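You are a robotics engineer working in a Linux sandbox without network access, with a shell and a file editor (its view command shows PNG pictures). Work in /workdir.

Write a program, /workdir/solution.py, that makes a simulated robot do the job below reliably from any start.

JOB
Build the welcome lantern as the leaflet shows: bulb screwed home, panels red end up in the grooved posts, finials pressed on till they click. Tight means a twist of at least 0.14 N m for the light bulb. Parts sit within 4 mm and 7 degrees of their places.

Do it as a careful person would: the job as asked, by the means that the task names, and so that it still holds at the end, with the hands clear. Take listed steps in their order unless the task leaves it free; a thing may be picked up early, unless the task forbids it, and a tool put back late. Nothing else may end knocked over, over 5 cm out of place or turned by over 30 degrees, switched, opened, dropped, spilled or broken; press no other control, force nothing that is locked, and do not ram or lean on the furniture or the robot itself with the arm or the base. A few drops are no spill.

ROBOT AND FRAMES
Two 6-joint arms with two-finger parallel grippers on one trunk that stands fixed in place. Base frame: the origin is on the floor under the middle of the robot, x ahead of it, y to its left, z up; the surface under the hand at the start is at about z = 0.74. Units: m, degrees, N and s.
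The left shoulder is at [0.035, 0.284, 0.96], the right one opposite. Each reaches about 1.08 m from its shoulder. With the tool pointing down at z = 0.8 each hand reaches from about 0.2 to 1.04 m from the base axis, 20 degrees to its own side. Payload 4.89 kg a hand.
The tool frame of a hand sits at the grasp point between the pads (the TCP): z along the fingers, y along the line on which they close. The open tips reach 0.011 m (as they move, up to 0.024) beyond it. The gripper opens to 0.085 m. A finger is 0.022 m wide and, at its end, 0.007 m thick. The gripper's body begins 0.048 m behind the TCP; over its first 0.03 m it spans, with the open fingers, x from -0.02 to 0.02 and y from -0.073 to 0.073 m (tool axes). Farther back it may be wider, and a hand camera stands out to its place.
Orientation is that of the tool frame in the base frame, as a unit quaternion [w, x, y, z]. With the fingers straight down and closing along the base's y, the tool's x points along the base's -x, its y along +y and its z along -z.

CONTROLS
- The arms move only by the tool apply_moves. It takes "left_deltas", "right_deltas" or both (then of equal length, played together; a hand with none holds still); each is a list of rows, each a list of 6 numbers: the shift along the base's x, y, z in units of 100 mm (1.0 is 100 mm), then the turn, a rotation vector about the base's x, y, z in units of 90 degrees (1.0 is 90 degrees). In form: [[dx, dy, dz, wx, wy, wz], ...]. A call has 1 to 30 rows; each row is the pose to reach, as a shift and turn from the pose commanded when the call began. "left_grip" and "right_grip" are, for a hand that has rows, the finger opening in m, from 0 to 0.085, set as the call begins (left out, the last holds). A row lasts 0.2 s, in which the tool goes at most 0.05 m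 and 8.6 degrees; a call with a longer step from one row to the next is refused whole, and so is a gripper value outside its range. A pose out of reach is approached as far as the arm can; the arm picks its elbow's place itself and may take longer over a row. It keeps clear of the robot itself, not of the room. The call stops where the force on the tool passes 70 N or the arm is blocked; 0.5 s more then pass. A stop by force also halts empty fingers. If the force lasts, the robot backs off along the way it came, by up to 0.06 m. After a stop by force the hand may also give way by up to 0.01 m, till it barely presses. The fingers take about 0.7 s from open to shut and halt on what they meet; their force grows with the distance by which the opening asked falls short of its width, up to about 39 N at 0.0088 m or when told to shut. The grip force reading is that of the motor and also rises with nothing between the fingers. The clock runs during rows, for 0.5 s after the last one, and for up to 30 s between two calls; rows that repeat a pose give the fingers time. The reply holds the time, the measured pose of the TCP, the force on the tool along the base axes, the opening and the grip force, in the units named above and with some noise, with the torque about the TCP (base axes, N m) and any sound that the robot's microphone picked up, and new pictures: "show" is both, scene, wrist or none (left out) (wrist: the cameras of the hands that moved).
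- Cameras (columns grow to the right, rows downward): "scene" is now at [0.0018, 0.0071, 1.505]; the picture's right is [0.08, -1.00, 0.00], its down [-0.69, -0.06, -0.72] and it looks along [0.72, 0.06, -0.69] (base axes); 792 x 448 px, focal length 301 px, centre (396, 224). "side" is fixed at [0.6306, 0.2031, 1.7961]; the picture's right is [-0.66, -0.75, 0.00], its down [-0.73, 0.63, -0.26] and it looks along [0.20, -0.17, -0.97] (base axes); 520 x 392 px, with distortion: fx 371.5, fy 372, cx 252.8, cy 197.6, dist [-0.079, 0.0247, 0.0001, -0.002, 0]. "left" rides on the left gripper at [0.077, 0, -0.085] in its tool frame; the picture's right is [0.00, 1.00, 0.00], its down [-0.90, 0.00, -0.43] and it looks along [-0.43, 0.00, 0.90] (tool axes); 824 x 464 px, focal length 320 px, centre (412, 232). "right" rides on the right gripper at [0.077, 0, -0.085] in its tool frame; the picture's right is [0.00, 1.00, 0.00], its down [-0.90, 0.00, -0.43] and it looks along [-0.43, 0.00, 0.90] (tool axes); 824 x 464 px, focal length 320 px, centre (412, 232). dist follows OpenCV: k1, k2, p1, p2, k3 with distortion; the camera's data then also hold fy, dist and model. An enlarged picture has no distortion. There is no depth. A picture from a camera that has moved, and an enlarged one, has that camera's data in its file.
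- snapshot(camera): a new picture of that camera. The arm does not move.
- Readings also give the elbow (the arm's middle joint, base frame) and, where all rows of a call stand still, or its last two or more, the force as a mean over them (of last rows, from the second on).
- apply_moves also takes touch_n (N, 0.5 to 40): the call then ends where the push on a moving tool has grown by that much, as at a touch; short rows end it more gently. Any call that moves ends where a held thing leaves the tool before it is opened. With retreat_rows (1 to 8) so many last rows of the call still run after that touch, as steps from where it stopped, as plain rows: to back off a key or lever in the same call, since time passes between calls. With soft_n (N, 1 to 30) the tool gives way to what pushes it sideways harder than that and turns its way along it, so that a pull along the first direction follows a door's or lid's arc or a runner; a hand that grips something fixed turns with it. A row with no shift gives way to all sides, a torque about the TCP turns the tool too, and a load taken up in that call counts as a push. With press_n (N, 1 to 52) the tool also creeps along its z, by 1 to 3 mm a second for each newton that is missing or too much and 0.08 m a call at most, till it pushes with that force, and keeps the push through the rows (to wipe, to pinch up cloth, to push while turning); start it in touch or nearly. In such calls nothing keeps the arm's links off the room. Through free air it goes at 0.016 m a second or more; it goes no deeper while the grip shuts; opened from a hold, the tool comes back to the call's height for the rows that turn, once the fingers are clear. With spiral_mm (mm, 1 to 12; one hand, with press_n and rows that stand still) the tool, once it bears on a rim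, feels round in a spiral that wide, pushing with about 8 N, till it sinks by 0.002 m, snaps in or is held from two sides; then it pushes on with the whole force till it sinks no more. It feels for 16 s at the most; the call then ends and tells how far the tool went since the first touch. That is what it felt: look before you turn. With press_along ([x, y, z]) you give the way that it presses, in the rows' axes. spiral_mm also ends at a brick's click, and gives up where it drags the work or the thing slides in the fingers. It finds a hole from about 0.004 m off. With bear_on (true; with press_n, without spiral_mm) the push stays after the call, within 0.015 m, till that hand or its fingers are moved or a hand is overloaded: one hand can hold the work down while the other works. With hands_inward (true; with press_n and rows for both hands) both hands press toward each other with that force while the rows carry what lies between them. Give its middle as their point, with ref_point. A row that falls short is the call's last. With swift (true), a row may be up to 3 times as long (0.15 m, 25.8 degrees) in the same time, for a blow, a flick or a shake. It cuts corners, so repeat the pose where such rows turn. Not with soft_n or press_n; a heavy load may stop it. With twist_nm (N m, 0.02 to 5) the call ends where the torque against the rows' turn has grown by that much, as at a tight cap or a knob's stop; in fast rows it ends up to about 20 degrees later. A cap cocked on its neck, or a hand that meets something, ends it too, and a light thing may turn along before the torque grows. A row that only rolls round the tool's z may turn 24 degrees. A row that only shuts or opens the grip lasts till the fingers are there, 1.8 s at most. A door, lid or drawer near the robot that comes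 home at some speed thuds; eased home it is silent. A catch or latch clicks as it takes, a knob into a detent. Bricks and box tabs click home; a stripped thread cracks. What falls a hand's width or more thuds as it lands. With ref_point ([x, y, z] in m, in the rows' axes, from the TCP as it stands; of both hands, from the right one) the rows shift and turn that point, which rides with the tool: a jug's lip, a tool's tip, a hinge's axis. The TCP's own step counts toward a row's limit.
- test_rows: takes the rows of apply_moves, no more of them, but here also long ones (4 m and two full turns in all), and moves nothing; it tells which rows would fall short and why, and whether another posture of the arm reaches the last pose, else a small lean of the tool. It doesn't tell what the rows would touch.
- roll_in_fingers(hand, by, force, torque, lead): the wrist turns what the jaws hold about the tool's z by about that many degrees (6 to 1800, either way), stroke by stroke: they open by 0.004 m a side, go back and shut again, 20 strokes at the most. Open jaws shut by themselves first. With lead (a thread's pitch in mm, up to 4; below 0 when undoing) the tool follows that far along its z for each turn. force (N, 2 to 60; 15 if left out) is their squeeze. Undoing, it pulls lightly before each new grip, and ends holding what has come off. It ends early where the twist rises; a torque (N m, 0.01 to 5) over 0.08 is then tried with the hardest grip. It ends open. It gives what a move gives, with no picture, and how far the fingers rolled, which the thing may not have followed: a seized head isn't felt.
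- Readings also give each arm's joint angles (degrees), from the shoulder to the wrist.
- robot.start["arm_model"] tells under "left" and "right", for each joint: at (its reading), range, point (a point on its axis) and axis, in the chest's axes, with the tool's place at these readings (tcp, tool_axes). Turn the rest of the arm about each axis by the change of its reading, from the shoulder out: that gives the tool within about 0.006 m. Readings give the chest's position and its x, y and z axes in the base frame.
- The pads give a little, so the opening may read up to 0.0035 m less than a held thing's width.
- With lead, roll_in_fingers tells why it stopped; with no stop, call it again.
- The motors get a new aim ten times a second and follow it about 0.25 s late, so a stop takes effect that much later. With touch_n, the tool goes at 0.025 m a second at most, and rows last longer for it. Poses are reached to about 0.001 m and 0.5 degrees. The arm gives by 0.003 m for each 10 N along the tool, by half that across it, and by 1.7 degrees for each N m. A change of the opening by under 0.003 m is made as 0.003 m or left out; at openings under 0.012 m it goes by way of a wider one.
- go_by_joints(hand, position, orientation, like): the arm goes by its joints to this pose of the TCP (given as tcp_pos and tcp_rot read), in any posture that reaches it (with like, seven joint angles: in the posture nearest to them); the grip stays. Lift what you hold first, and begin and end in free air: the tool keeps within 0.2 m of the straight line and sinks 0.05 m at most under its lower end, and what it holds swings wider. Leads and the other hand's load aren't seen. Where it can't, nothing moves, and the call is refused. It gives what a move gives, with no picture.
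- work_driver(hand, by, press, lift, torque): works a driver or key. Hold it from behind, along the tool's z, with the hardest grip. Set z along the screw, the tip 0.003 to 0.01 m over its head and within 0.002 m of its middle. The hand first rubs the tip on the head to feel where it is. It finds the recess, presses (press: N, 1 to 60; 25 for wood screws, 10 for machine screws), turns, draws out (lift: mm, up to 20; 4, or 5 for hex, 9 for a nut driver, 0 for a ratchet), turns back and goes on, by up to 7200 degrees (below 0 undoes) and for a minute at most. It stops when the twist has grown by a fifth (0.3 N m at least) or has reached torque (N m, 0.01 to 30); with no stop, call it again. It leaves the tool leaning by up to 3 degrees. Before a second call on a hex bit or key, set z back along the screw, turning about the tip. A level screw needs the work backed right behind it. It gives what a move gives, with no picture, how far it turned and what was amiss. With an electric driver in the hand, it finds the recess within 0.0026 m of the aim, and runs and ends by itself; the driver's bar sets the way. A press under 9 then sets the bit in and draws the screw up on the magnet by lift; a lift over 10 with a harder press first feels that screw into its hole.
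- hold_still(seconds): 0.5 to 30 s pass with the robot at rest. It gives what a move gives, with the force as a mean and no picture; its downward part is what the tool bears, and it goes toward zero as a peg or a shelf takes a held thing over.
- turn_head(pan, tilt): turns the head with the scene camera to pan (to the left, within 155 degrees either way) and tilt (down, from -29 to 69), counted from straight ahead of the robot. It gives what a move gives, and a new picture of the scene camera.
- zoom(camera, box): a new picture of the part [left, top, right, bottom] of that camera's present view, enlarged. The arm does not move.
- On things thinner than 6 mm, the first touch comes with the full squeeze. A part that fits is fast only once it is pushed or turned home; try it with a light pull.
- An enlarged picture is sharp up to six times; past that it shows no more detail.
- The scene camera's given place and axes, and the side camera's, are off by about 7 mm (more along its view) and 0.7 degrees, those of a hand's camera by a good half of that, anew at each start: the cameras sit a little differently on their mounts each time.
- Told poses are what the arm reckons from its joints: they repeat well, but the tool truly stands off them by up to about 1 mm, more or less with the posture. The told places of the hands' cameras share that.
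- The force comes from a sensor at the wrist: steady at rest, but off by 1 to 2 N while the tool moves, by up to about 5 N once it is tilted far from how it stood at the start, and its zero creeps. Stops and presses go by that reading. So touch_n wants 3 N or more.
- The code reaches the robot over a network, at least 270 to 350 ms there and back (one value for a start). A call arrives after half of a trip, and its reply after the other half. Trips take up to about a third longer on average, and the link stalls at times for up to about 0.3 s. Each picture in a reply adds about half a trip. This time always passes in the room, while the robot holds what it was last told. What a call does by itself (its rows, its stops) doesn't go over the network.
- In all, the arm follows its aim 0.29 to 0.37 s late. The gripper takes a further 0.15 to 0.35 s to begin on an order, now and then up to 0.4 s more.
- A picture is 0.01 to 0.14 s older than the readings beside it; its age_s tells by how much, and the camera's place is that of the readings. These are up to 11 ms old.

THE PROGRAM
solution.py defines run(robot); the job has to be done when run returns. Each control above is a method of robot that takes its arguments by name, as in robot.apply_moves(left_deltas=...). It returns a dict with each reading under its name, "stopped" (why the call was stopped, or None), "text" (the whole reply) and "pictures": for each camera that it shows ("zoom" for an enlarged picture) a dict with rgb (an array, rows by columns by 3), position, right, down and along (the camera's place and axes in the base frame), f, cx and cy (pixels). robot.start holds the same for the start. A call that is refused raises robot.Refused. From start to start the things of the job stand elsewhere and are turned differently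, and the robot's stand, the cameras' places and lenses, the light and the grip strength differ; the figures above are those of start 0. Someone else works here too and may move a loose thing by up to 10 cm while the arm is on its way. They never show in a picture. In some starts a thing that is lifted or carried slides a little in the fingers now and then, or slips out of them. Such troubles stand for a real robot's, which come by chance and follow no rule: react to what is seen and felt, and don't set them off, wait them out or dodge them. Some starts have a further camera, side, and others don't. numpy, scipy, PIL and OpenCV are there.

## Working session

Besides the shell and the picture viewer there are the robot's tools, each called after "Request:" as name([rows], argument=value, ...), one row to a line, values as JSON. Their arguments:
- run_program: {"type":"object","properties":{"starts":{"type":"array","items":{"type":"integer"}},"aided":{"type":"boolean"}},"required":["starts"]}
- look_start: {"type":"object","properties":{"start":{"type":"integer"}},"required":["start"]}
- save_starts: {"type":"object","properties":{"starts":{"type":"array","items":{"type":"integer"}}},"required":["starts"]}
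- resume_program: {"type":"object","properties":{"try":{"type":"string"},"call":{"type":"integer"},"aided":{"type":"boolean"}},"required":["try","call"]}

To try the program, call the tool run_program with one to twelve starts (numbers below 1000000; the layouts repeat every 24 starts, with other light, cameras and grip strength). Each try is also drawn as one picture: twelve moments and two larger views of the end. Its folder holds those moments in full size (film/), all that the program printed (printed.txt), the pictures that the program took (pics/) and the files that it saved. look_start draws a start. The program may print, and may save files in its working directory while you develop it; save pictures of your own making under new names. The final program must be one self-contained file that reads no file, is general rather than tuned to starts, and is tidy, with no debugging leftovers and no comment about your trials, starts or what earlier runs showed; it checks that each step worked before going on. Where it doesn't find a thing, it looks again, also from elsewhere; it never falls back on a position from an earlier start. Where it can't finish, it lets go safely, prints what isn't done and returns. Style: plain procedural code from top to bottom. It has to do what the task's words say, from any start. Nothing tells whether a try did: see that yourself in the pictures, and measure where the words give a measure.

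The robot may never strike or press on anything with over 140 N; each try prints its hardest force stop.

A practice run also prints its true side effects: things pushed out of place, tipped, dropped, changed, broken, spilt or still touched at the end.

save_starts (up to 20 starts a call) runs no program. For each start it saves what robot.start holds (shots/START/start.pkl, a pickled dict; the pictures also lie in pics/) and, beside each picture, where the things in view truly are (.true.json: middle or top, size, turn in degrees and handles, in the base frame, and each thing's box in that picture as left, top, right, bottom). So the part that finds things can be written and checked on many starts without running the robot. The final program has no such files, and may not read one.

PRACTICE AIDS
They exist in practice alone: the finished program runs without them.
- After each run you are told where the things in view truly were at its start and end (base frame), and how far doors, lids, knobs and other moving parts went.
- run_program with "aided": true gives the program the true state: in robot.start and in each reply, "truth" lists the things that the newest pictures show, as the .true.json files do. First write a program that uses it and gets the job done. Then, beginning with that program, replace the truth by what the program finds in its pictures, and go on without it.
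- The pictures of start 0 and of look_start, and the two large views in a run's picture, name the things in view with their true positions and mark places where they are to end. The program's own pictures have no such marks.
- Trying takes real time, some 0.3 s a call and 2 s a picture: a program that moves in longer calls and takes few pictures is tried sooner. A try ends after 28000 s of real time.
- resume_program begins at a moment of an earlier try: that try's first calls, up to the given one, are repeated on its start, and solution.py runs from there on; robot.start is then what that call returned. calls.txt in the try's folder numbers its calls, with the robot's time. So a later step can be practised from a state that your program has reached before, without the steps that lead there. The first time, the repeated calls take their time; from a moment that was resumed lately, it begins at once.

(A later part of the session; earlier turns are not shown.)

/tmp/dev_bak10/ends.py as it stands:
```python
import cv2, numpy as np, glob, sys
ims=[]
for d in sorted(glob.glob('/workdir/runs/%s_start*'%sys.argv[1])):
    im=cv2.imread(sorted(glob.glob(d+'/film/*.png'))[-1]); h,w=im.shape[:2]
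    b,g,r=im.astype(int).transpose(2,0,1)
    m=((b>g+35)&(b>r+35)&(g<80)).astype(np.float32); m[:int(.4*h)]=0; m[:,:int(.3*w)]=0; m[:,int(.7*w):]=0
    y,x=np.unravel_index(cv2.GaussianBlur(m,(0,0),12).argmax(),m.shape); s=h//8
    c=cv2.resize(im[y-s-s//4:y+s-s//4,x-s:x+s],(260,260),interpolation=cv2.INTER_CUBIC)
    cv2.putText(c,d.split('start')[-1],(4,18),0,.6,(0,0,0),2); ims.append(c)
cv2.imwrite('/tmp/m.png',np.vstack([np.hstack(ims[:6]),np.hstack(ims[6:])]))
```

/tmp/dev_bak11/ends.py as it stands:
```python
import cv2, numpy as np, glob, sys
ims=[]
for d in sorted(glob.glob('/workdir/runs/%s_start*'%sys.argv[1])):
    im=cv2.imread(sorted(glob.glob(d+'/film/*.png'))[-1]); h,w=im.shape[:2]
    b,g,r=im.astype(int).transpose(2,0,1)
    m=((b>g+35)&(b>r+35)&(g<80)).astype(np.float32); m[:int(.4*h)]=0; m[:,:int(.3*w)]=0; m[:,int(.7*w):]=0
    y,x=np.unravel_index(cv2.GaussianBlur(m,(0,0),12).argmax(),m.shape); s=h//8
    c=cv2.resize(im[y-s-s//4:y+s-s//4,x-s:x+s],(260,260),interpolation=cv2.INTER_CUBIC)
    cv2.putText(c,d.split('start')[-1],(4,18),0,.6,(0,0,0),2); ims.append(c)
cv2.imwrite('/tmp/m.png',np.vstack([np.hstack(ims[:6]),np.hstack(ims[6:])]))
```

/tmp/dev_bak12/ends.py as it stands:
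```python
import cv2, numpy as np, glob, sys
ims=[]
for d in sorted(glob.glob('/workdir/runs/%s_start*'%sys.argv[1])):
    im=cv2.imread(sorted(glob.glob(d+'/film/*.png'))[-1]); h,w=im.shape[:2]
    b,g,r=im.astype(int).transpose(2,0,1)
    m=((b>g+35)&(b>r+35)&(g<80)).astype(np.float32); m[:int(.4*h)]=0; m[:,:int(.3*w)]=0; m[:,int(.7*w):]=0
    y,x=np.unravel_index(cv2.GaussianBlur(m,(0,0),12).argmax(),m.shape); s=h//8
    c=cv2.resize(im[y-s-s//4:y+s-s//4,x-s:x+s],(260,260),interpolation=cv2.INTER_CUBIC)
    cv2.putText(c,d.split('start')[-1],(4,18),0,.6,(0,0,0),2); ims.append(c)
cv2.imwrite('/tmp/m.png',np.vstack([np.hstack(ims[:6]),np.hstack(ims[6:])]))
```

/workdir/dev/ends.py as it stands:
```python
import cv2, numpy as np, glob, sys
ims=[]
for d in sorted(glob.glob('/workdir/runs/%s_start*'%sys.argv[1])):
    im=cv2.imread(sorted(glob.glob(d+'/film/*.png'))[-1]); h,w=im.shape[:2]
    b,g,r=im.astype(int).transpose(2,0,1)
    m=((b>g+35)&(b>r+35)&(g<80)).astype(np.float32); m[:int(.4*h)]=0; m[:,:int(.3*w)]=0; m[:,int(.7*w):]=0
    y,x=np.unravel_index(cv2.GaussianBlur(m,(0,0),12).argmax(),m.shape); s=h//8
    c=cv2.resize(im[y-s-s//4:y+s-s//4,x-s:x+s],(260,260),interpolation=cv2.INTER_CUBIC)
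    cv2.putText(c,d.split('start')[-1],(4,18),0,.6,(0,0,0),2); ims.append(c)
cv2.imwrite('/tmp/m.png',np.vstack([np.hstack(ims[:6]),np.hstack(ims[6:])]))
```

Request:
run_program(starts=[252,253,254,255,256,257,258,259,260,261,262,263])

```text
start 252: the program ran to its end; ended at 2062 s after 756 calls; force stops 0; side effects: none; picture: runs/068_start252/film.png
truly, at the start (base frame, m): lantern base middle [0.789, -0.055, 0.768], turned -79.0 degrees; brass ring middle [0.983, -0.052, 0.747], turned -8.0 degrees; grooved post middle [0.891, 0.315, 0.828], turned -97.0 degrees; silk panel middle [0.872, -0.22, 0.809], turned 13.0 degrees; grooved post middle [0.885, 0.265, 0.828], turned -7.0 degrees; silk panel middle [0.883, -0.268, 0.809], turned 13.0 degrees; grooved post middle [0.879, 0.215, 0.828], turned -97.0 degrees; silk panel middle [0.894, -0.317, 0.809], turned 13.0 degrees; grooved post middle [0.873, 0.166, 0.828], turned 83.0 degrees; silk panel middle [0.904, -0.36, 0.809], turned 13.0 degrees; top frame middle [0.69, 0.288, 0.758], turned -107.0 degrees; light bulb middle [0.982, 0.207, 0.756], turned -107.0 degrees; brass finial middle [0.784, 0.065, 0.749], turned -80.0 degrees; brass finial middle [0.689, -0.235, 0.749], turned 166.0 degrees; brass finial middle [0.736, -0.269, 0.749], turned -105.0 degrees; brass finial middle [0.644, -0.226, 0.749], turned 76.0 degrees
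truly, at the end (base frame, m): lantern base middle [0.71, -0.001, 0.768], turned -81.0 degrees; brass ring middle [0.71, -0.002, 0.777], turned -19.0 degrees; grooved post middle [0.665, -0.064, 0.836], turned 8.0 degrees; silk panel middle [0.763, 0.008, 0.834], turned 100.0 degrees; grooved post middle [0.755, 0.062, 0.836], turned -171.0 degrees; silk panel middle [0.718, -0.055, 0.834], turned 9.0 degrees; grooved post middle [0.773, -0.046, 0.836], turned 100.0 degrees; silk panel middle [0.701, 0.053, 0.834], turned 9.0 degrees; grooved post middle [0.647, 0.044, 0.836], turned -81.0 degrees; silk panel middle [0.655, -0.01, 0.834], turned 100.0 degrees; top frame middle [0.71, 0.0, 0.904], turned -81.0 degrees; light bulb middle [0.71, -0.001, 0.815], turned 140.0 degrees; brass finial middle [0.647, 0.044, 0.921], turned 129.0 degrees; brass finial middle [0.755, 0.062, 0.921], turned -127.0 degrees; brass finial middle [0.665, -0.064, 0.921], turned -154.0 degrees; brass finial middle [0.773, -0.046, 0.921], turned -98.0 degrees
base: the base is not where it was seen
panel 1: the panel slipped out of the fingers
The lantern is built.

start 253: the program ran to its end; ended at 1818 s after 718 calls; force stops 0; side effects: none; picture: runs/068_start253/film.png
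truly, at the start (base frame, m): lantern base middle [0.881, 0.085, 0.768], turned -10.0 degrees; brass ring middle [0.689, -0.043, 0.747], turned -151.0 degrees; grooved post middle [0.952, 0.499, 0.828], turned -98.0 degrees; silk panel middle [0.911, -0.126, 0.809], turned 8.0 degrees; grooved post middle [0.945, 0.449, 0.828], turned -8.0 degrees; silk panel middle [0.918, -0.175, 0.809], turned 8.0 degrees; grooved post middle [0.938, 0.4, 0.828], turned -98.0 degrees; silk panel middle [0.926, -0.225, 0.809], turned 8.0 degrees; grooved post middle [0.931, 0.35, 0.828], turned 82.0 degrees; silk panel middle [0.932, -0.269, 0.809], turned 8.0 degrees; top frame middle [0.703, 0.332, 0.758], turned -78.0 degrees; light bulb middle [0.976, 0.26, 0.756], turned 60.0 degrees; brass finial middle [0.672, 0.142, 0.749], turned -116.0 degrees; brass finial middle [1.005, -0.014, 0.749], turned -122.0 degrees; brass finial middle [0.751, -0.215, 0.749], turned -10.0 degrees; brass finial middle [0.862, -0.37, 0.749], turned -99.0 degrees
truly, at the end (base frame, m): lantern base middle [0.71, 0.0, 0.768], turned -16.0 degrees; brass ring middle [0.711, 0.0, 0.777], turned -152.0 degrees; grooved post middle [0.672, 0.068, 0.836], turned -106.0 degrees; silk panel middle [0.695, -0.053, 0.834], turned -16.0 degrees; grooved post middle [0.777, 0.038, 0.836], turned 164.0 degrees; silk panel middle [0.725, 0.052, 0.834], turned -16.0 degrees; grooved post middle [0.748, -0.068, 0.836], turned 74.0 degrees; silk panel middle [0.763, -0.016, 0.834], turned 74.0 degrees; grooved post middle [0.642, -0.038, 0.836], turned -16.0 degrees; silk panel middle [0.656, 0.014, 0.834], turned 74.0 degrees; top frame middle [0.709, 0.0, 0.904], turned -105.0 degrees; light bulb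 middle [0.71, 0.0, 0.815], turned 21.0 degrees; brass finial middle [0.777, 0.038, 0.921], turned 162.0 degrees; brass finial middle [0.642, -0.038, 0.921], turned -1.0 degrees; brass finial middle [0.748, -0.068, 0.921], turned -3.0 degrees; brass finial middle [0.672, 0.068, 0.921], turned -148.0 degrees
frame: the frame slipped out of the fingers
finial 3: the finial is not where it was seen
The lantern is built.

start 254: the program ran to its end; ended at 1598 s after 614 calls; force stops 0; side effects: none; picture: runs/068_start254/film.png
truly, at the start (base frame, m): lantern base middle [0.857, 0.028, 0.768], turned 90.0 degrees; brass ring middle [0.67, -0.131, 0.747], turned 97.0 degrees; grooved post middle [0.971, 0.378, 0.828], turned -100.0 degrees; silk panel middle [0.889, -0.198, 0.809], turned 25.0 degrees; grooved post middle [0.963, 0.329, 0.828], turned -10.0 degrees; silk panel middle [0.91, -0.243, 0.809], turned 25.0 degrees; grooved post middle [0.954, 0.28, 0.828], turned -100.0 degrees; silk panel middle [0.931, -0.289, 0.809], turned 25.0 degrees; grooved post middle [0.946, 0.231, 0.828], turned 80.0 degrees; silk panel middle [0.949, -0.329, 0.809], turned 25.0 degrees; top frame middle [0.729, 0.309, 0.758], turned -90.0 degrees; light bulb middle [0.652, 0.11, 0.756], turned -165.0 degrees; brass finial middle [0.832, -0.088, 0.749], turned -107.0 degrees; brass finial middle [0.788, -0.165, 0.749], turned 47.0 degrees; brass finial middle [0.736, -0.175, 0.752], turned -109.0 degrees; brass finial middle [0.624, -0.317, 0.749], turned -103.0 degrees
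truly, at the end (base frame, m): lantern base middle [0.71, 0.0, 0.768], turned 96.0 degrees; brass ring middle [0.71, 0.0, 0.777], turned 80.0 degrees; grooved post middle [0.661, -0.06, 0.836], turned 6.0 degrees; silk panel middle [0.715, -0.054, 0.834], turned 6.0 degrees; grooved post middle [0.759, 0.06, 0.836], turned -175.0 degrees; silk panel middle [0.705, 0.056, 0.834], turned 6.0 degrees; grooved post middle [0.77, -0.049, 0.836], turned 96.0 degrees; silk panel middle [0.656, -0.006, 0.834], turned 96.0 degrees; grooved post middle [0.65, 0.049, 0.836], turned -84.0 degrees; silk panel middle [0.764, 0.005, 0.834], turned 96.0 degrees; top frame middle [0.71, 0.001, 0.904], turned -84.0 degrees; light bulb middle [0.71, 0.0, 0.815], turned -162.0 degrees; brass finial middle [0.661, -0.06, 0.921], turned -147.0 degrees; brass finial middle [0.65, 0.049, 0.921], turned -143.0 degrees; brass finial middle [0.77, -0.049, 0.921], turned -101.0 degrees; brass finial middle [0.759, 0.06, 0.921], turned -160.0 degrees
The lantern is built.

start 255: the program ran to its end; ended at 2079 s after 811 calls; force stops 0; side effects: none; picture: runs/068_start255/film.png
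truly, at the start (base frame, m): lantern base middle [0.805, 0.129, 0.768], turned -172.0 degrees; brass ring middle [0.652, 0.229, 0.747], turned 24.0 degrees; grooved post middle [0.866, 0.536, 0.828], turned -72.0 degrees; silk panel middle [0.814, -0.138, 0.809], turned 0.0 degrees; grooved post middle [0.881, 0.488, 0.828], turned 18.0 degrees; silk panel middle [0.814, -0.188, 0.809], turned 0.0 degrees; grooved post middle [0.897, 0.441, 0.828], turned -72.0 degrees; silk panel middle [0.814, -0.238, 0.809], turned 0.0 degrees; grooved post middle [0.912, 0.393, 0.828], turned 108.0 degrees; silk panel middle [0.814, -0.282, 0.809], turned 0.0 degrees; top frame middle [0.714, 0.392, 0.758], turned -82.0 degrees; light bulb middle [0.979, 0.24, 0.756], turned -81.0 degrees; brass finial middle [0.686, 0.159, 0.749], turned 69.0 degrees; brass finial middle [0.961, -0.033, 0.749], turned -116.0 degrees; brass finial middle [0.839, -0.052, 0.749], turned -91.0 degrees; brass finial middle [1.015, -0.138, 0.749], turned -79.0 degrees
truly, at the end (base frame, m): lantern base middle [0.7, 0.001, 0.768], turned -173.0 degrees; brass ring middle [0.7, 0.001, 0.777], turned -26.0 degrees; grooved post middle [0.652, -0.06, 0.836], turned 6.0 degrees; silk panel middle [0.706, -0.053, 0.834], turned 7.0 degrees; grooved post middle [0.639, 0.05, 0.836], turned -83.0 degrees; silk panel middle [0.646, -0.005, 0.834], turned 97.0 degrees; grooved post middle [0.761, -0.047, 0.836], turned 97.0 degrees; silk panel middle [0.754, 0.008, 0.834], turned 96.0 degrees; grooved post middle [0.748, 0.062, 0.836], turned -173.0 degrees; silk panel middle [0.694, 0.055, 0.834], turned 7.0 degrees; top frame middle [0.699, 0.002, 0.904], turned -84.0 degrees; light bulb middle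 [0.7, 0.001, 0.815], turned -104.0 degrees; brass finial middle [0.748, 0.062, 0.921], turned -172.0 degrees; brass finial middle [0.652, -0.06, 0.921], turned -144.0 degrees; brass finial middle [0.639, 0.05, 0.921], turned -158.0 degrees; brass finial middle [0.761, -0.047, 0.921], turned -139.0 degrees
post 1: the post slipped out of the fingers
finial 2: the finial slipped out of the fingers
The lantern is built.

start 256: the program ran to its end; ended at 1643 s after 651 calls; force stops 0; side effects: none; picture: runs/068_start256/film.png
truly, at the start (base frame, m): lantern base middle [0.782, 0.05, 0.768], turned -115.0 degrees; brass ring middle [0.697, -0.107, 0.747], turned 103.0 degrees; grooved post middle [0.936, 0.435, 0.828], turned -84.0 degrees; silk panel middle [0.926, -0.154, 0.809], turned -25.0 degrees; grooved post middle [0.941, 0.385, 0.828], turned 6.0 degrees; silk panel middle [0.905, -0.2, 0.809], turned -25.0 degrees; grooved post middle [0.947, 0.335, 0.828], turned -84.0 degrees; silk panel middle [0.885, -0.245, 0.809], turned -25.0 degrees; grooved post middle [0.952, 0.286, 0.828], turned 96.0 degrees; silk panel middle [0.866, -0.286, 0.809], turned -25.0 degrees; top frame middle [0.799, 0.282, 0.758], turned -94.0 degrees; light bulb middle [0.947, 0.031, 0.756], turned 113.0 degrees; brass finial middle [0.599, 0.102, 0.749], turned -146.0 degrees; brass finial middle [0.631, -0.014, 0.749], turned -2.0 degrees; brass finial middle [0.621, -0.247, 0.752], turned -107.0 degrees; brass finial middle [0.685, -0.219, 0.749], turned 9.0 degrees
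truly, at the end (base frame, m): lantern base middle [0.711, -0.001, 0.768], turned -118.0 degrees; brass ring middle [0.71, -0.001, 0.777], turned 77.0 degrees; grooved post middle [0.636, -0.024, 0.836], turned -28.0 degrees; silk panel middle [0.663, 0.025, 0.834], turned 62.0 degrees; grooved post middle [0.687, 0.073, 0.836], turned -118.0 degrees; silk panel middle [0.759, -0.027, 0.834], turned 62.0 degrees; grooved post middle [0.784, 0.022, 0.836], turned 152.0 degrees; silk panel middle [0.684, -0.05, 0.834], turned -28.0 degrees; grooved post middle [0.734, -0.075, 0.836], turned 62.0 degrees; silk panel middle [0.736, 0.047, 0.834], turned -28.0 degrees; top frame middle [0.71, -0.001, 0.904], turned -118.0 degrees; light bulb middle [0.711, -0.001, 0.815], turned 29.0 degrees; brass finial middle [0.636, -0.024, 0.921], turned 2.0 degrees; brass finial middle [0.687, 0.073, 0.921], turned 4.0 degrees; brass finial middle [0.784, 0.022, 0.921], turned -79.0 degrees; brass finial middle [0.734, -0.075, 0.921], turned -42.0 degrees
The lantern is built.

start 257: the program ran to its end; ended at 1606 s after 625 calls; force stops 0; side effects: none; picture: runs/068_start257/film.png
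truly, at the start (base frame, m): lantern base middle [0.822, 0.046, 0.768], turned 86.0 degrees; brass ring middle [0.654, -0.076, 0.747], turned -93.0 degrees; grooved post middle [0.874, 0.377, 0.828], turned -85.0 degrees; silk panel middle [0.926, -0.155, 0.809], turned -4.0 degrees; grooved post middle [0.878, 0.327, 0.828], turned 5.0 degrees; silk panel middle [0.923, -0.205, 0.809], turned -4.0 degrees; grooved post middle [0.882, 0.278, 0.828], turned -85.0 degrees; silk panel middle [0.92, -0.255, 0.809], turned -4.0 degrees; grooved post middle [0.886, 0.228, 0.828], turned 95.0 degrees; silk panel middle [0.917, -0.299, 0.809], turned -4.0 degrees; top frame middle [0.689, 0.281, 0.758], turned -111.0 degrees; light bulb middle [0.985, 0.118, 0.756], turned -86.0 degrees; brass finial middle [0.699, -0.011, 0.749], turned -43.0 degrees; brass finial middle [0.932, -0.064, 0.749], turned 33.0 degrees; brass finial middle [0.783, -0.214, 0.749], turned 13.0 degrees; brass finial middle [0.813, -0.315, 0.749], turned -154.0 degrees
truly, at the end (base frame, m): lantern base middle [0.71, 0.0, 0.768], turned 81.0 degrees; brass ring middle [0.711, 0.0, 0.777], turned -87.0 degrees; grooved post middle [0.648, -0.046, 0.836], turned -9.0 degrees; silk panel middle [0.703, -0.054, 0.834], turned -8.0 degrees; grooved post middle [0.773, 0.047, 0.836], turned 171.0 degrees; silk panel middle [0.718, 0.055, 0.834], turned -8.0 degrees; grooved post middle [0.757, -0.062, 0.836], turned 81.0 degrees; silk panel middle [0.765, -0.007, 0.834], turned 82.0 degrees; grooved post middle [0.664, 0.063, 0.836], turned -98.0 degrees; silk panel middle [0.657, 0.009, 0.834], turned 82.0 degrees; top frame middle [0.71, 0.001, 0.904], turned -98.0 degrees; light bulb middle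 [0.71, 0.0, 0.815], turned 156.0 degrees; brass finial middle [0.757, -0.062, 0.921], turned -30.0 degrees; brass finial middle [0.773, 0.047, 0.921], turned -159.0 degrees; brass finial middle [0.648, -0.046, 0.921], turned -26.0 degrees; brass finial middle [0.664, 0.063, 0.921], turned -160.0 degrees
base: the base is not where it was seen
The lantern is built.

start 258: the program ran to its end; ended at 2251 s after 838 calls; force stops 0; side effects: none; picture: runs/068_start258/film.png
truly, at the start (base frame, m): lantern base middle [0.791, 0.049, 0.768], turned -87.0 degrees; brass ring middle [0.642, 0.198, 0.747], turned -83.0 degrees; grooved post middle [0.952, 0.477, 0.828], turned -115.0 degrees; silk panel middle [0.884, -0.094, 0.809], turned 3.0 degrees; grooved post middle [0.931, 0.432, 0.828], turned -25.0 degrees; silk panel middle [0.886, -0.144, 0.809], turned 3.0 degrees; grooved post middle [0.91, 0.386, 0.828], turned -115.0 degrees; silk panel middle [0.889, -0.194, 0.809], turned 3.0 degrees; grooved post middle [0.889, 0.341, 0.828], turned 65.0 degrees; silk panel middle [0.891, -0.238, 0.809], turned 3.0 degrees; top frame middle [0.722, 0.344, 0.758], turned -87.0 degrees; light bulb middle [0.94, 0.125, 0.756], turned -117.0 degrees; brass finial middle [0.734, -0.12, 0.749], turned -65.0 degrees; brass finial middle [0.647, -0.011, 0.749], turned -68.0 degrees; brass finial middle [0.682, -0.195, 0.752], turned -104.0 degrees; brass finial middle [0.647, -0.303, 0.749], turned -80.0 degrees
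truly, at the end (base frame, m): lantern base middle [0.71, 0.0, 0.768], turned -83.0 degrees; brass ring middle [0.71, 0.0, 0.777], turned -64.0 degrees; grooved post middle [0.771, -0.048, 0.836], turned 97.0 degrees; silk panel middle [0.703, 0.055, 0.834], turned 7.0 degrees; grooved post middle [0.648, 0.048, 0.836], turned -84.0 degrees; silk panel middle [0.715, -0.055, 0.834], turned 6.0 degrees; grooved post middle [0.758, 0.061, 0.836], turned -174.0 degrees; silk panel middle [0.655, -0.007, 0.834], turned 97.0 degrees; grooved post middle [0.662, -0.061, 0.836], turned 7.0 degrees; silk panel middle [0.764, 0.006, 0.834], turned 97.0 degrees; top frame middle [0.71, 0.001, 0.904], turned -83.0 degrees; light bulb middle [0.71, 0.0, 0.815], turned -128.0 degrees; brass finial middle [0.662, -0.061, 0.921], turned -8.0 degrees; brass finial middle [0.771, -0.048, 0.921], turned 173.0 degrees; brass finial middle [0.648, 0.048, 0.921], turned -96.0 degrees; brass finial middle [0.758, 0.061, 0.921], turned -157.0 degrees
base: the base is not where it was seen
frame: the frame slipped out of the fingers
finial 4: the finial slipped out of the fingers
finial 4: the fingers did not close on the finial
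finial 4: the fingers did not close on the finial
The lantern is built.

start 259: the program ran to its end; ended at 1571 s after 623 calls; force stops 0; side effects: none; picture: runs/068_start259/film.png
truly, at the start (base frame, m): lantern base middle [0.875, 0.046, 0.768], turned -95.0 degrees; brass ring middle [0.729, 0.107, 0.747], turned 138.0 degrees; grooved post middle [0.91, 0.5, 0.828], turned -98.0 degrees; silk panel middle [0.798, -0.096, 0.809], turned 9.0 degrees; grooved post middle [0.903, 0.45, 0.828], turned -8.0 degrees; silk panel middle [0.806, -0.145, 0.809], turned 9.0 degrees; grooved post middle [0.896, 0.401, 0.828], turned -98.0 degrees; silk panel middle [0.814, -0.195, 0.809], turned 9.0 degrees; grooved post middle [0.89, 0.351, 0.828], turned 82.0 degrees; silk panel middle [0.82, -0.239, 0.809], turned 9.0 degrees; top frame middle [0.725, 0.417, 0.758], turned -64.0 degrees; light bulb middle [0.915, 0.218, 0.756], turned 119.0 degrees; brass finial middle [0.699, -0.127, 0.749], turned 15.0 degrees; brass finial middle [0.717, -0.008, 0.749], turned -24.0 degrees; brass finial middle [0.619, -0.135, 0.752], turned -65.0 degrees; brass finial middle [0.744, -0.317, 0.749], turned 131.0 degrees
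truly, at the end (base frame, m): lantern base middle [0.71, 0.04, 0.768], turned -83.0 degrees; brass ring middle [0.709, 0.041, 0.777], turned 153.0 degrees; grooved post middle [0.771, -0.008, 0.836], turned 97.0 degrees; silk panel middle [0.717, -0.015, 0.834], turned 7.0 degrees; grooved post middle [0.758, 0.101, 0.836], turned -173.0 degrees; silk panel middle [0.656, 0.033, 0.834], turned 97.0 degrees; grooved post middle [0.649, 0.088, 0.836], turned -83.0 degrees; silk panel middle [0.764, 0.046, 0.834], turned 97.0 degrees; grooved post middle [0.662, -0.021, 0.836], turned 6.0 degrees; silk panel middle [0.704, 0.095, 0.834], turned 7.0 degrees; top frame middle [0.71, 0.041, 0.904], turned -83.0 degrees; light bulb middle [0.71, 0.04, 0.815], turned -177.0 degrees; brass finial middle [0.662, -0.021, 0.921], turned -38.0 degrees; brass finial middle [0.649, 0.088, 0.921], turned 161.0 degrees; brass finial middle [0.771, -0.008, 0.921], turned -54.0 degrees; brass finial middle [0.758, 0.101, 0.921], turned -159.0 degrees
The lantern is built.

start 260: the program ran to its end; ended at 1995 s after 751 calls; force stops 0; side effects: none; picture: runs/068_start260/film.png
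truly, at the start (base frame, m): lantern base middle [0.838, 0.049, 0.768], turned 174.0 degrees; brass ring middle [0.683, -0.268, 0.747], turned -63.0 degrees; grooved post middle [0.956, 0.448, 0.828], turned -116.0 degrees; silk panel middle [0.912, -0.128, 0.809], turned 6.0 degrees; grooved post middle [0.934, 0.403, 0.828], turned -26.0 degrees; silk panel middle [0.918, -0.178, 0.809], turned 6.0 degrees; grooved post middle [0.912, 0.358, 0.828], turned -116.0 degrees; silk panel middle [0.923, -0.227, 0.809], turned 6.0 degrees; grooved post middle [0.89, 0.313, 0.828], turned 64.0 degrees; silk panel middle [0.928, -0.272, 0.809], turned 6.0 degrees; top frame middle [0.678, 0.317, 0.758], turned -86.0 degrees; light bulb middle [0.701, 0.179, 0.756], turned 83.0 degrees; brass finial middle [0.653, 0.086, 0.749], turned 127.0 degrees; brass finial middle [0.712, -0.082, 0.749], turned 40.0 degrees; brass finial middle [0.669, -0.2, 0.749], turned -28.0 degrees; brass finial middle [0.688, -0.369, 0.749], turned 114.0 degrees
truly, at the end (base frame, m): lantern base middle [0.71, 0.0, 0.768], turned 173.0 degrees; brass ring middle [0.71, -0.001, 0.777], turned -7.0 degrees; grooved post middle [0.772, 0.047, 0.836], turned 173.0 degrees; silk panel middle [0.703, -0.055, 0.834], turned 173.0 degrees; grooved post middle [0.662, 0.061, 0.836], turned -98.0 degrees; silk panel middle [0.717, 0.053, 0.834], turned -7.0 degrees; grooved post middle [0.758, -0.062, 0.836], turned 82.0 degrees; silk panel middle [0.765, -0.008, 0.834], turned 83.0 degrees; grooved post middle [0.649, -0.049, 0.836], turned -9.0 degrees; silk panel middle [0.655, 0.005, 0.834], turned 83.0 degrees; top frame middle [0.711, -0.001, 0.904], turned -97.0 degrees; light bulb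 middle [0.71, 0.0, 0.815], turned 175.0 degrees; brass finial middle [0.662, 0.061, 0.921], turned -159.0 degrees; brass finial middle [0.758, -0.062, 0.921], turned -126.0 degrees; brass finial middle [0.649, -0.049, 0.921], turned -163.0 degrees; brass finial middle [0.772, 0.047, 0.921], turned -160.0 degrees
base: the fingers did not close on the finial
panel 1: the panel slipped out of the fingers
finial 2: the finial slipped out of the fingers
The lantern is built.

start 261: the program ran to its end; ended at 1922 s after 757 calls; force stops 0; side effects: none; picture: runs/068_start261/film.png
truly, at the start (base frame, m): lantern base middle [0.858, 0.078, 0.768], turned 174.0 degrees; brass ring middle [0.716, 0.032, 0.747], turned -93.0 degrees; grooved post middle [0.959, 0.408, 0.828], turned -103.0 degrees; silk panel middle [0.915, -0.144, 0.809], turned 10.0 degrees; grooved post middle [0.947, 0.359, 0.828], turned -13.0 degrees; silk panel middle [0.923, -0.193, 0.809], turned 10.0 degrees; grooved post middle [0.936, 0.311, 0.828], turned -103.0 degrees; silk panel middle [0.932, -0.243, 0.809], turned 10.0 degrees; grooved post middle [0.925, 0.262, 0.828], turned 77.0 degrees; silk panel middle [0.939, -0.286, 0.809], turned 10.0 degrees; top frame middle [0.706, 0.301, 0.758], turned -96.0 degrees; light bulb middle [0.73, 0.161, 0.756], turned 69.0 degrees; brass finial middle [0.815, -0.089, 0.749], turned 33.0 degrees; brass finial middle [0.652, 0.0, 0.749], turned 7.0 degrees; brass finial middle [0.703, -0.161, 0.749], turned 83.0 degrees; brass finial middle [0.767, -0.336, 0.749], turned -3.0 degrees
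truly, at the end (base frame, m): lantern base middle [0.711, 0.0, 0.768], turned 172.0 degrees; brass ring middle [0.711, 0.0, 0.777], turned -138.0 degrees; grooved post middle [0.649, -0.047, 0.836], turned -8.0 degrees; silk panel middle [0.704, -0.054, 0.834], turned -8.0 degrees; grooved post middle [0.772, 0.047, 0.836], turned 172.0 degrees; silk panel middle [0.718, 0.054, 0.834], turned -8.0 degrees; grooved post middle [0.664, 0.062, 0.836], turned -98.0 degrees; silk panel middle [0.656, 0.007, 0.834], turned 83.0 degrees; grooved post middle [0.758, -0.062, 0.836], turned 82.0 degrees; silk panel middle [0.765, -0.007, 0.834], turned 83.0 degrees; top frame middle [0.711, 0.001, 0.904], turned -98.0 degrees; light bulb middle [0.711, 0.0, 0.815], turned 153.0 degrees; brass finial middle [0.664, 0.062, 0.921], turned 157.0 degrees; brass finial middle [0.758, -0.062, 0.921], turned 126.0 degrees; brass finial middle [0.649, -0.047, 0.921], turned -119.0 degrees; brass finial middle [0.772, 0.047, 0.921], turned -37.0 degrees
finial 1: the finial slipped out of the fingers
finial 3: the finial slipped out of the fingers
finial 4: the finial is not where it was seen
The lantern is built.

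start 262: the program ran to its end; ended at 1683 s after 650 calls; force stops 0; side effects: none; picture: runs/068_start262/film.png
truly, at the start (base frame, m): lantern base middle [0.776, 0.069, 0.768], turned 106.0 degrees; brass ring middle [0.727, -0.107, 0.747], turned 4.0 degrees; grooved post middle [0.937, 0.417, 0.828], turned -91.0 degrees; silk panel middle [0.865, -0.193, 0.809], turned 24.0 degrees; grooved post middle [0.936, 0.367, 0.828], turned -1.0 degrees; silk panel middle [0.886, -0.239, 0.809], turned 24.0 degrees; grooved post middle [0.935, 0.317, 0.828], turned -91.0 degrees; silk panel middle [0.906, -0.285, 0.809], turned 24.0 degrees; grooved post middle [0.934, 0.267, 0.828], turned 89.0 degrees; silk panel middle [0.924, -0.325, 0.809], turned 24.0 degrees; top frame middle [0.736, 0.331, 0.758], turned -77.0 degrees; light bulb middle [0.947, 0.102, 0.756], turned -35.0 degrees; brass finial middle [0.648, -0.154, 0.749], turned 61.0 degrees; brass finial middle [0.81, -0.054, 0.749], turned -6.0 degrees; brass finial middle [0.681, -0.261, 0.752], turned -107.0 degrees; brass finial middle [0.623, -0.383, 0.749], turned -179.0 degrees
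truly, at the end (base frame, m): lantern base middle [0.71, 0.0, 0.768], turned 91.0 degrees; brass ring middle [0.711, -0.001, 0.777], turned 15.0 degrees; grooved post middle [0.656, -0.057, 0.836], turned 1.0 degrees; silk panel middle [0.712, -0.055, 0.834], turned 1.0 degrees; grooved post middle [0.654, 0.053, 0.836], turned -89.0 degrees; silk panel middle [0.655, -0.002, 0.834], turned 91.0 degrees; grooved post middle [0.764, 0.056, 0.836], turned -179.0 degrees; silk panel middle [0.709, 0.054, 0.834], turned 1.0 degrees; grooved post middle [0.766, -0.054, 0.836], turned 91.0 degrees; silk panel middle [0.765, 0.001, 0.834], turned 91.0 degrees; top frame middle [0.71, 0.0, 0.904], turned -88.0 degrees; light bulb middle [0.71, 0.0, 0.815], turned -92.0 degrees; brass finial middle [0.766, -0.054, 0.921], turned -161.0 degrees; brass finial middle [0.654, 0.053, 0.921], turned 151.0 degrees; brass finial middle [0.656, -0.057, 0.921], turned -83.0 degrees; brass finial middle [0.764, 0.056, 0.921], turned -148.0 degrees
The lantern is built.

start 263: the program ran to its end; ended at 1696 s after 660 calls; force stops 0; side effects: none; picture: runs/068_start263/film.png
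truly, at the start (base frame, m): lantern base middle [0.762, -0.002, 0.768], turned -49.0 degrees; brass ring middle [0.666, -0.202, 0.747], turned -12.0 degrees; grooved post middle [0.97, 0.371, 0.828], turned -104.0 degrees; silk panel middle [0.916, -0.273, 0.809], turned 4.0 degrees; grooved post middle [0.958, 0.323, 0.828], turned -14.0 degrees; silk panel middle [0.92, -0.323, 0.809], turned 4.0 degrees; grooved post middle [0.947, 0.274, 0.828], turned -104.0 degrees; silk panel middle [0.923, -0.373, 0.809], turned 4.0 degrees; grooved post middle [0.935, 0.225, 0.828], turned 76.0 degrees; silk panel middle [0.926, -0.417, 0.809], turned 4.0 degrees; top frame middle [0.677, 0.246, 0.758], turned -98.0 degrees; light bulb middle [0.987, 0.144, 0.756], turned 134.0 degrees; brass finial middle [0.872, -0.189, 0.749], turned 164.0 degrees; brass finial middle [0.738, -0.152, 0.749], turned -74.0 degrees; brass finial middle [0.638, -0.271, 0.752], turned -61.0 degrees; brass finial middle [0.708, -0.463, 0.749], turned 2.0 degrees
truly, at the end (base frame, m): lantern base middle [0.71, 0.0, 0.768], turned -54.0 degrees; brass ring middle [0.709, 0.0, 0.777], turned -41.0 degrees; grooved post middle [0.633, 0.012, 0.836], turned -54.0 degrees; silk panel middle [0.677, 0.044, 0.834], turned 36.0 degrees; grooved post middle [0.787, -0.012, 0.836], turned 126.0 degrees; silk panel middle [0.665, -0.033, 0.834], turned -53.0 degrees; grooved post middle [0.721, 0.077, 0.836], turned -144.0 degrees; silk panel middle [0.742, -0.043, 0.834], turned 36.0 degrees; grooved post middle [0.698, -0.077, 0.836], turned 37.0 degrees; silk panel middle [0.754, 0.032, 0.834], turned -54.0 degrees; top frame middle [0.71, 0.001, 0.904], turned -144.0 degrees; light bulb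 middle [0.71, 0.0, 0.815], turned -175.0 degrees; brass finial middle [0.721, 0.077, 0.921], turned 10.0 degrees; brass finial middle [0.698, -0.077, 0.921], turned -9.0 degrees; brass finial middle [0.786, -0.012, 0.921], turned -47.0 degrees; brass finial middle [0.633, 0.012, 0.921], turned 172.0 degrees
finial 2: the finial is not where it was seen
The lantern is built.
```

```bash
cd /workdir; python3 dev/ends.py 068; cmp solution.py /tmp/solution_068.py && echo same
```

```text
same
```

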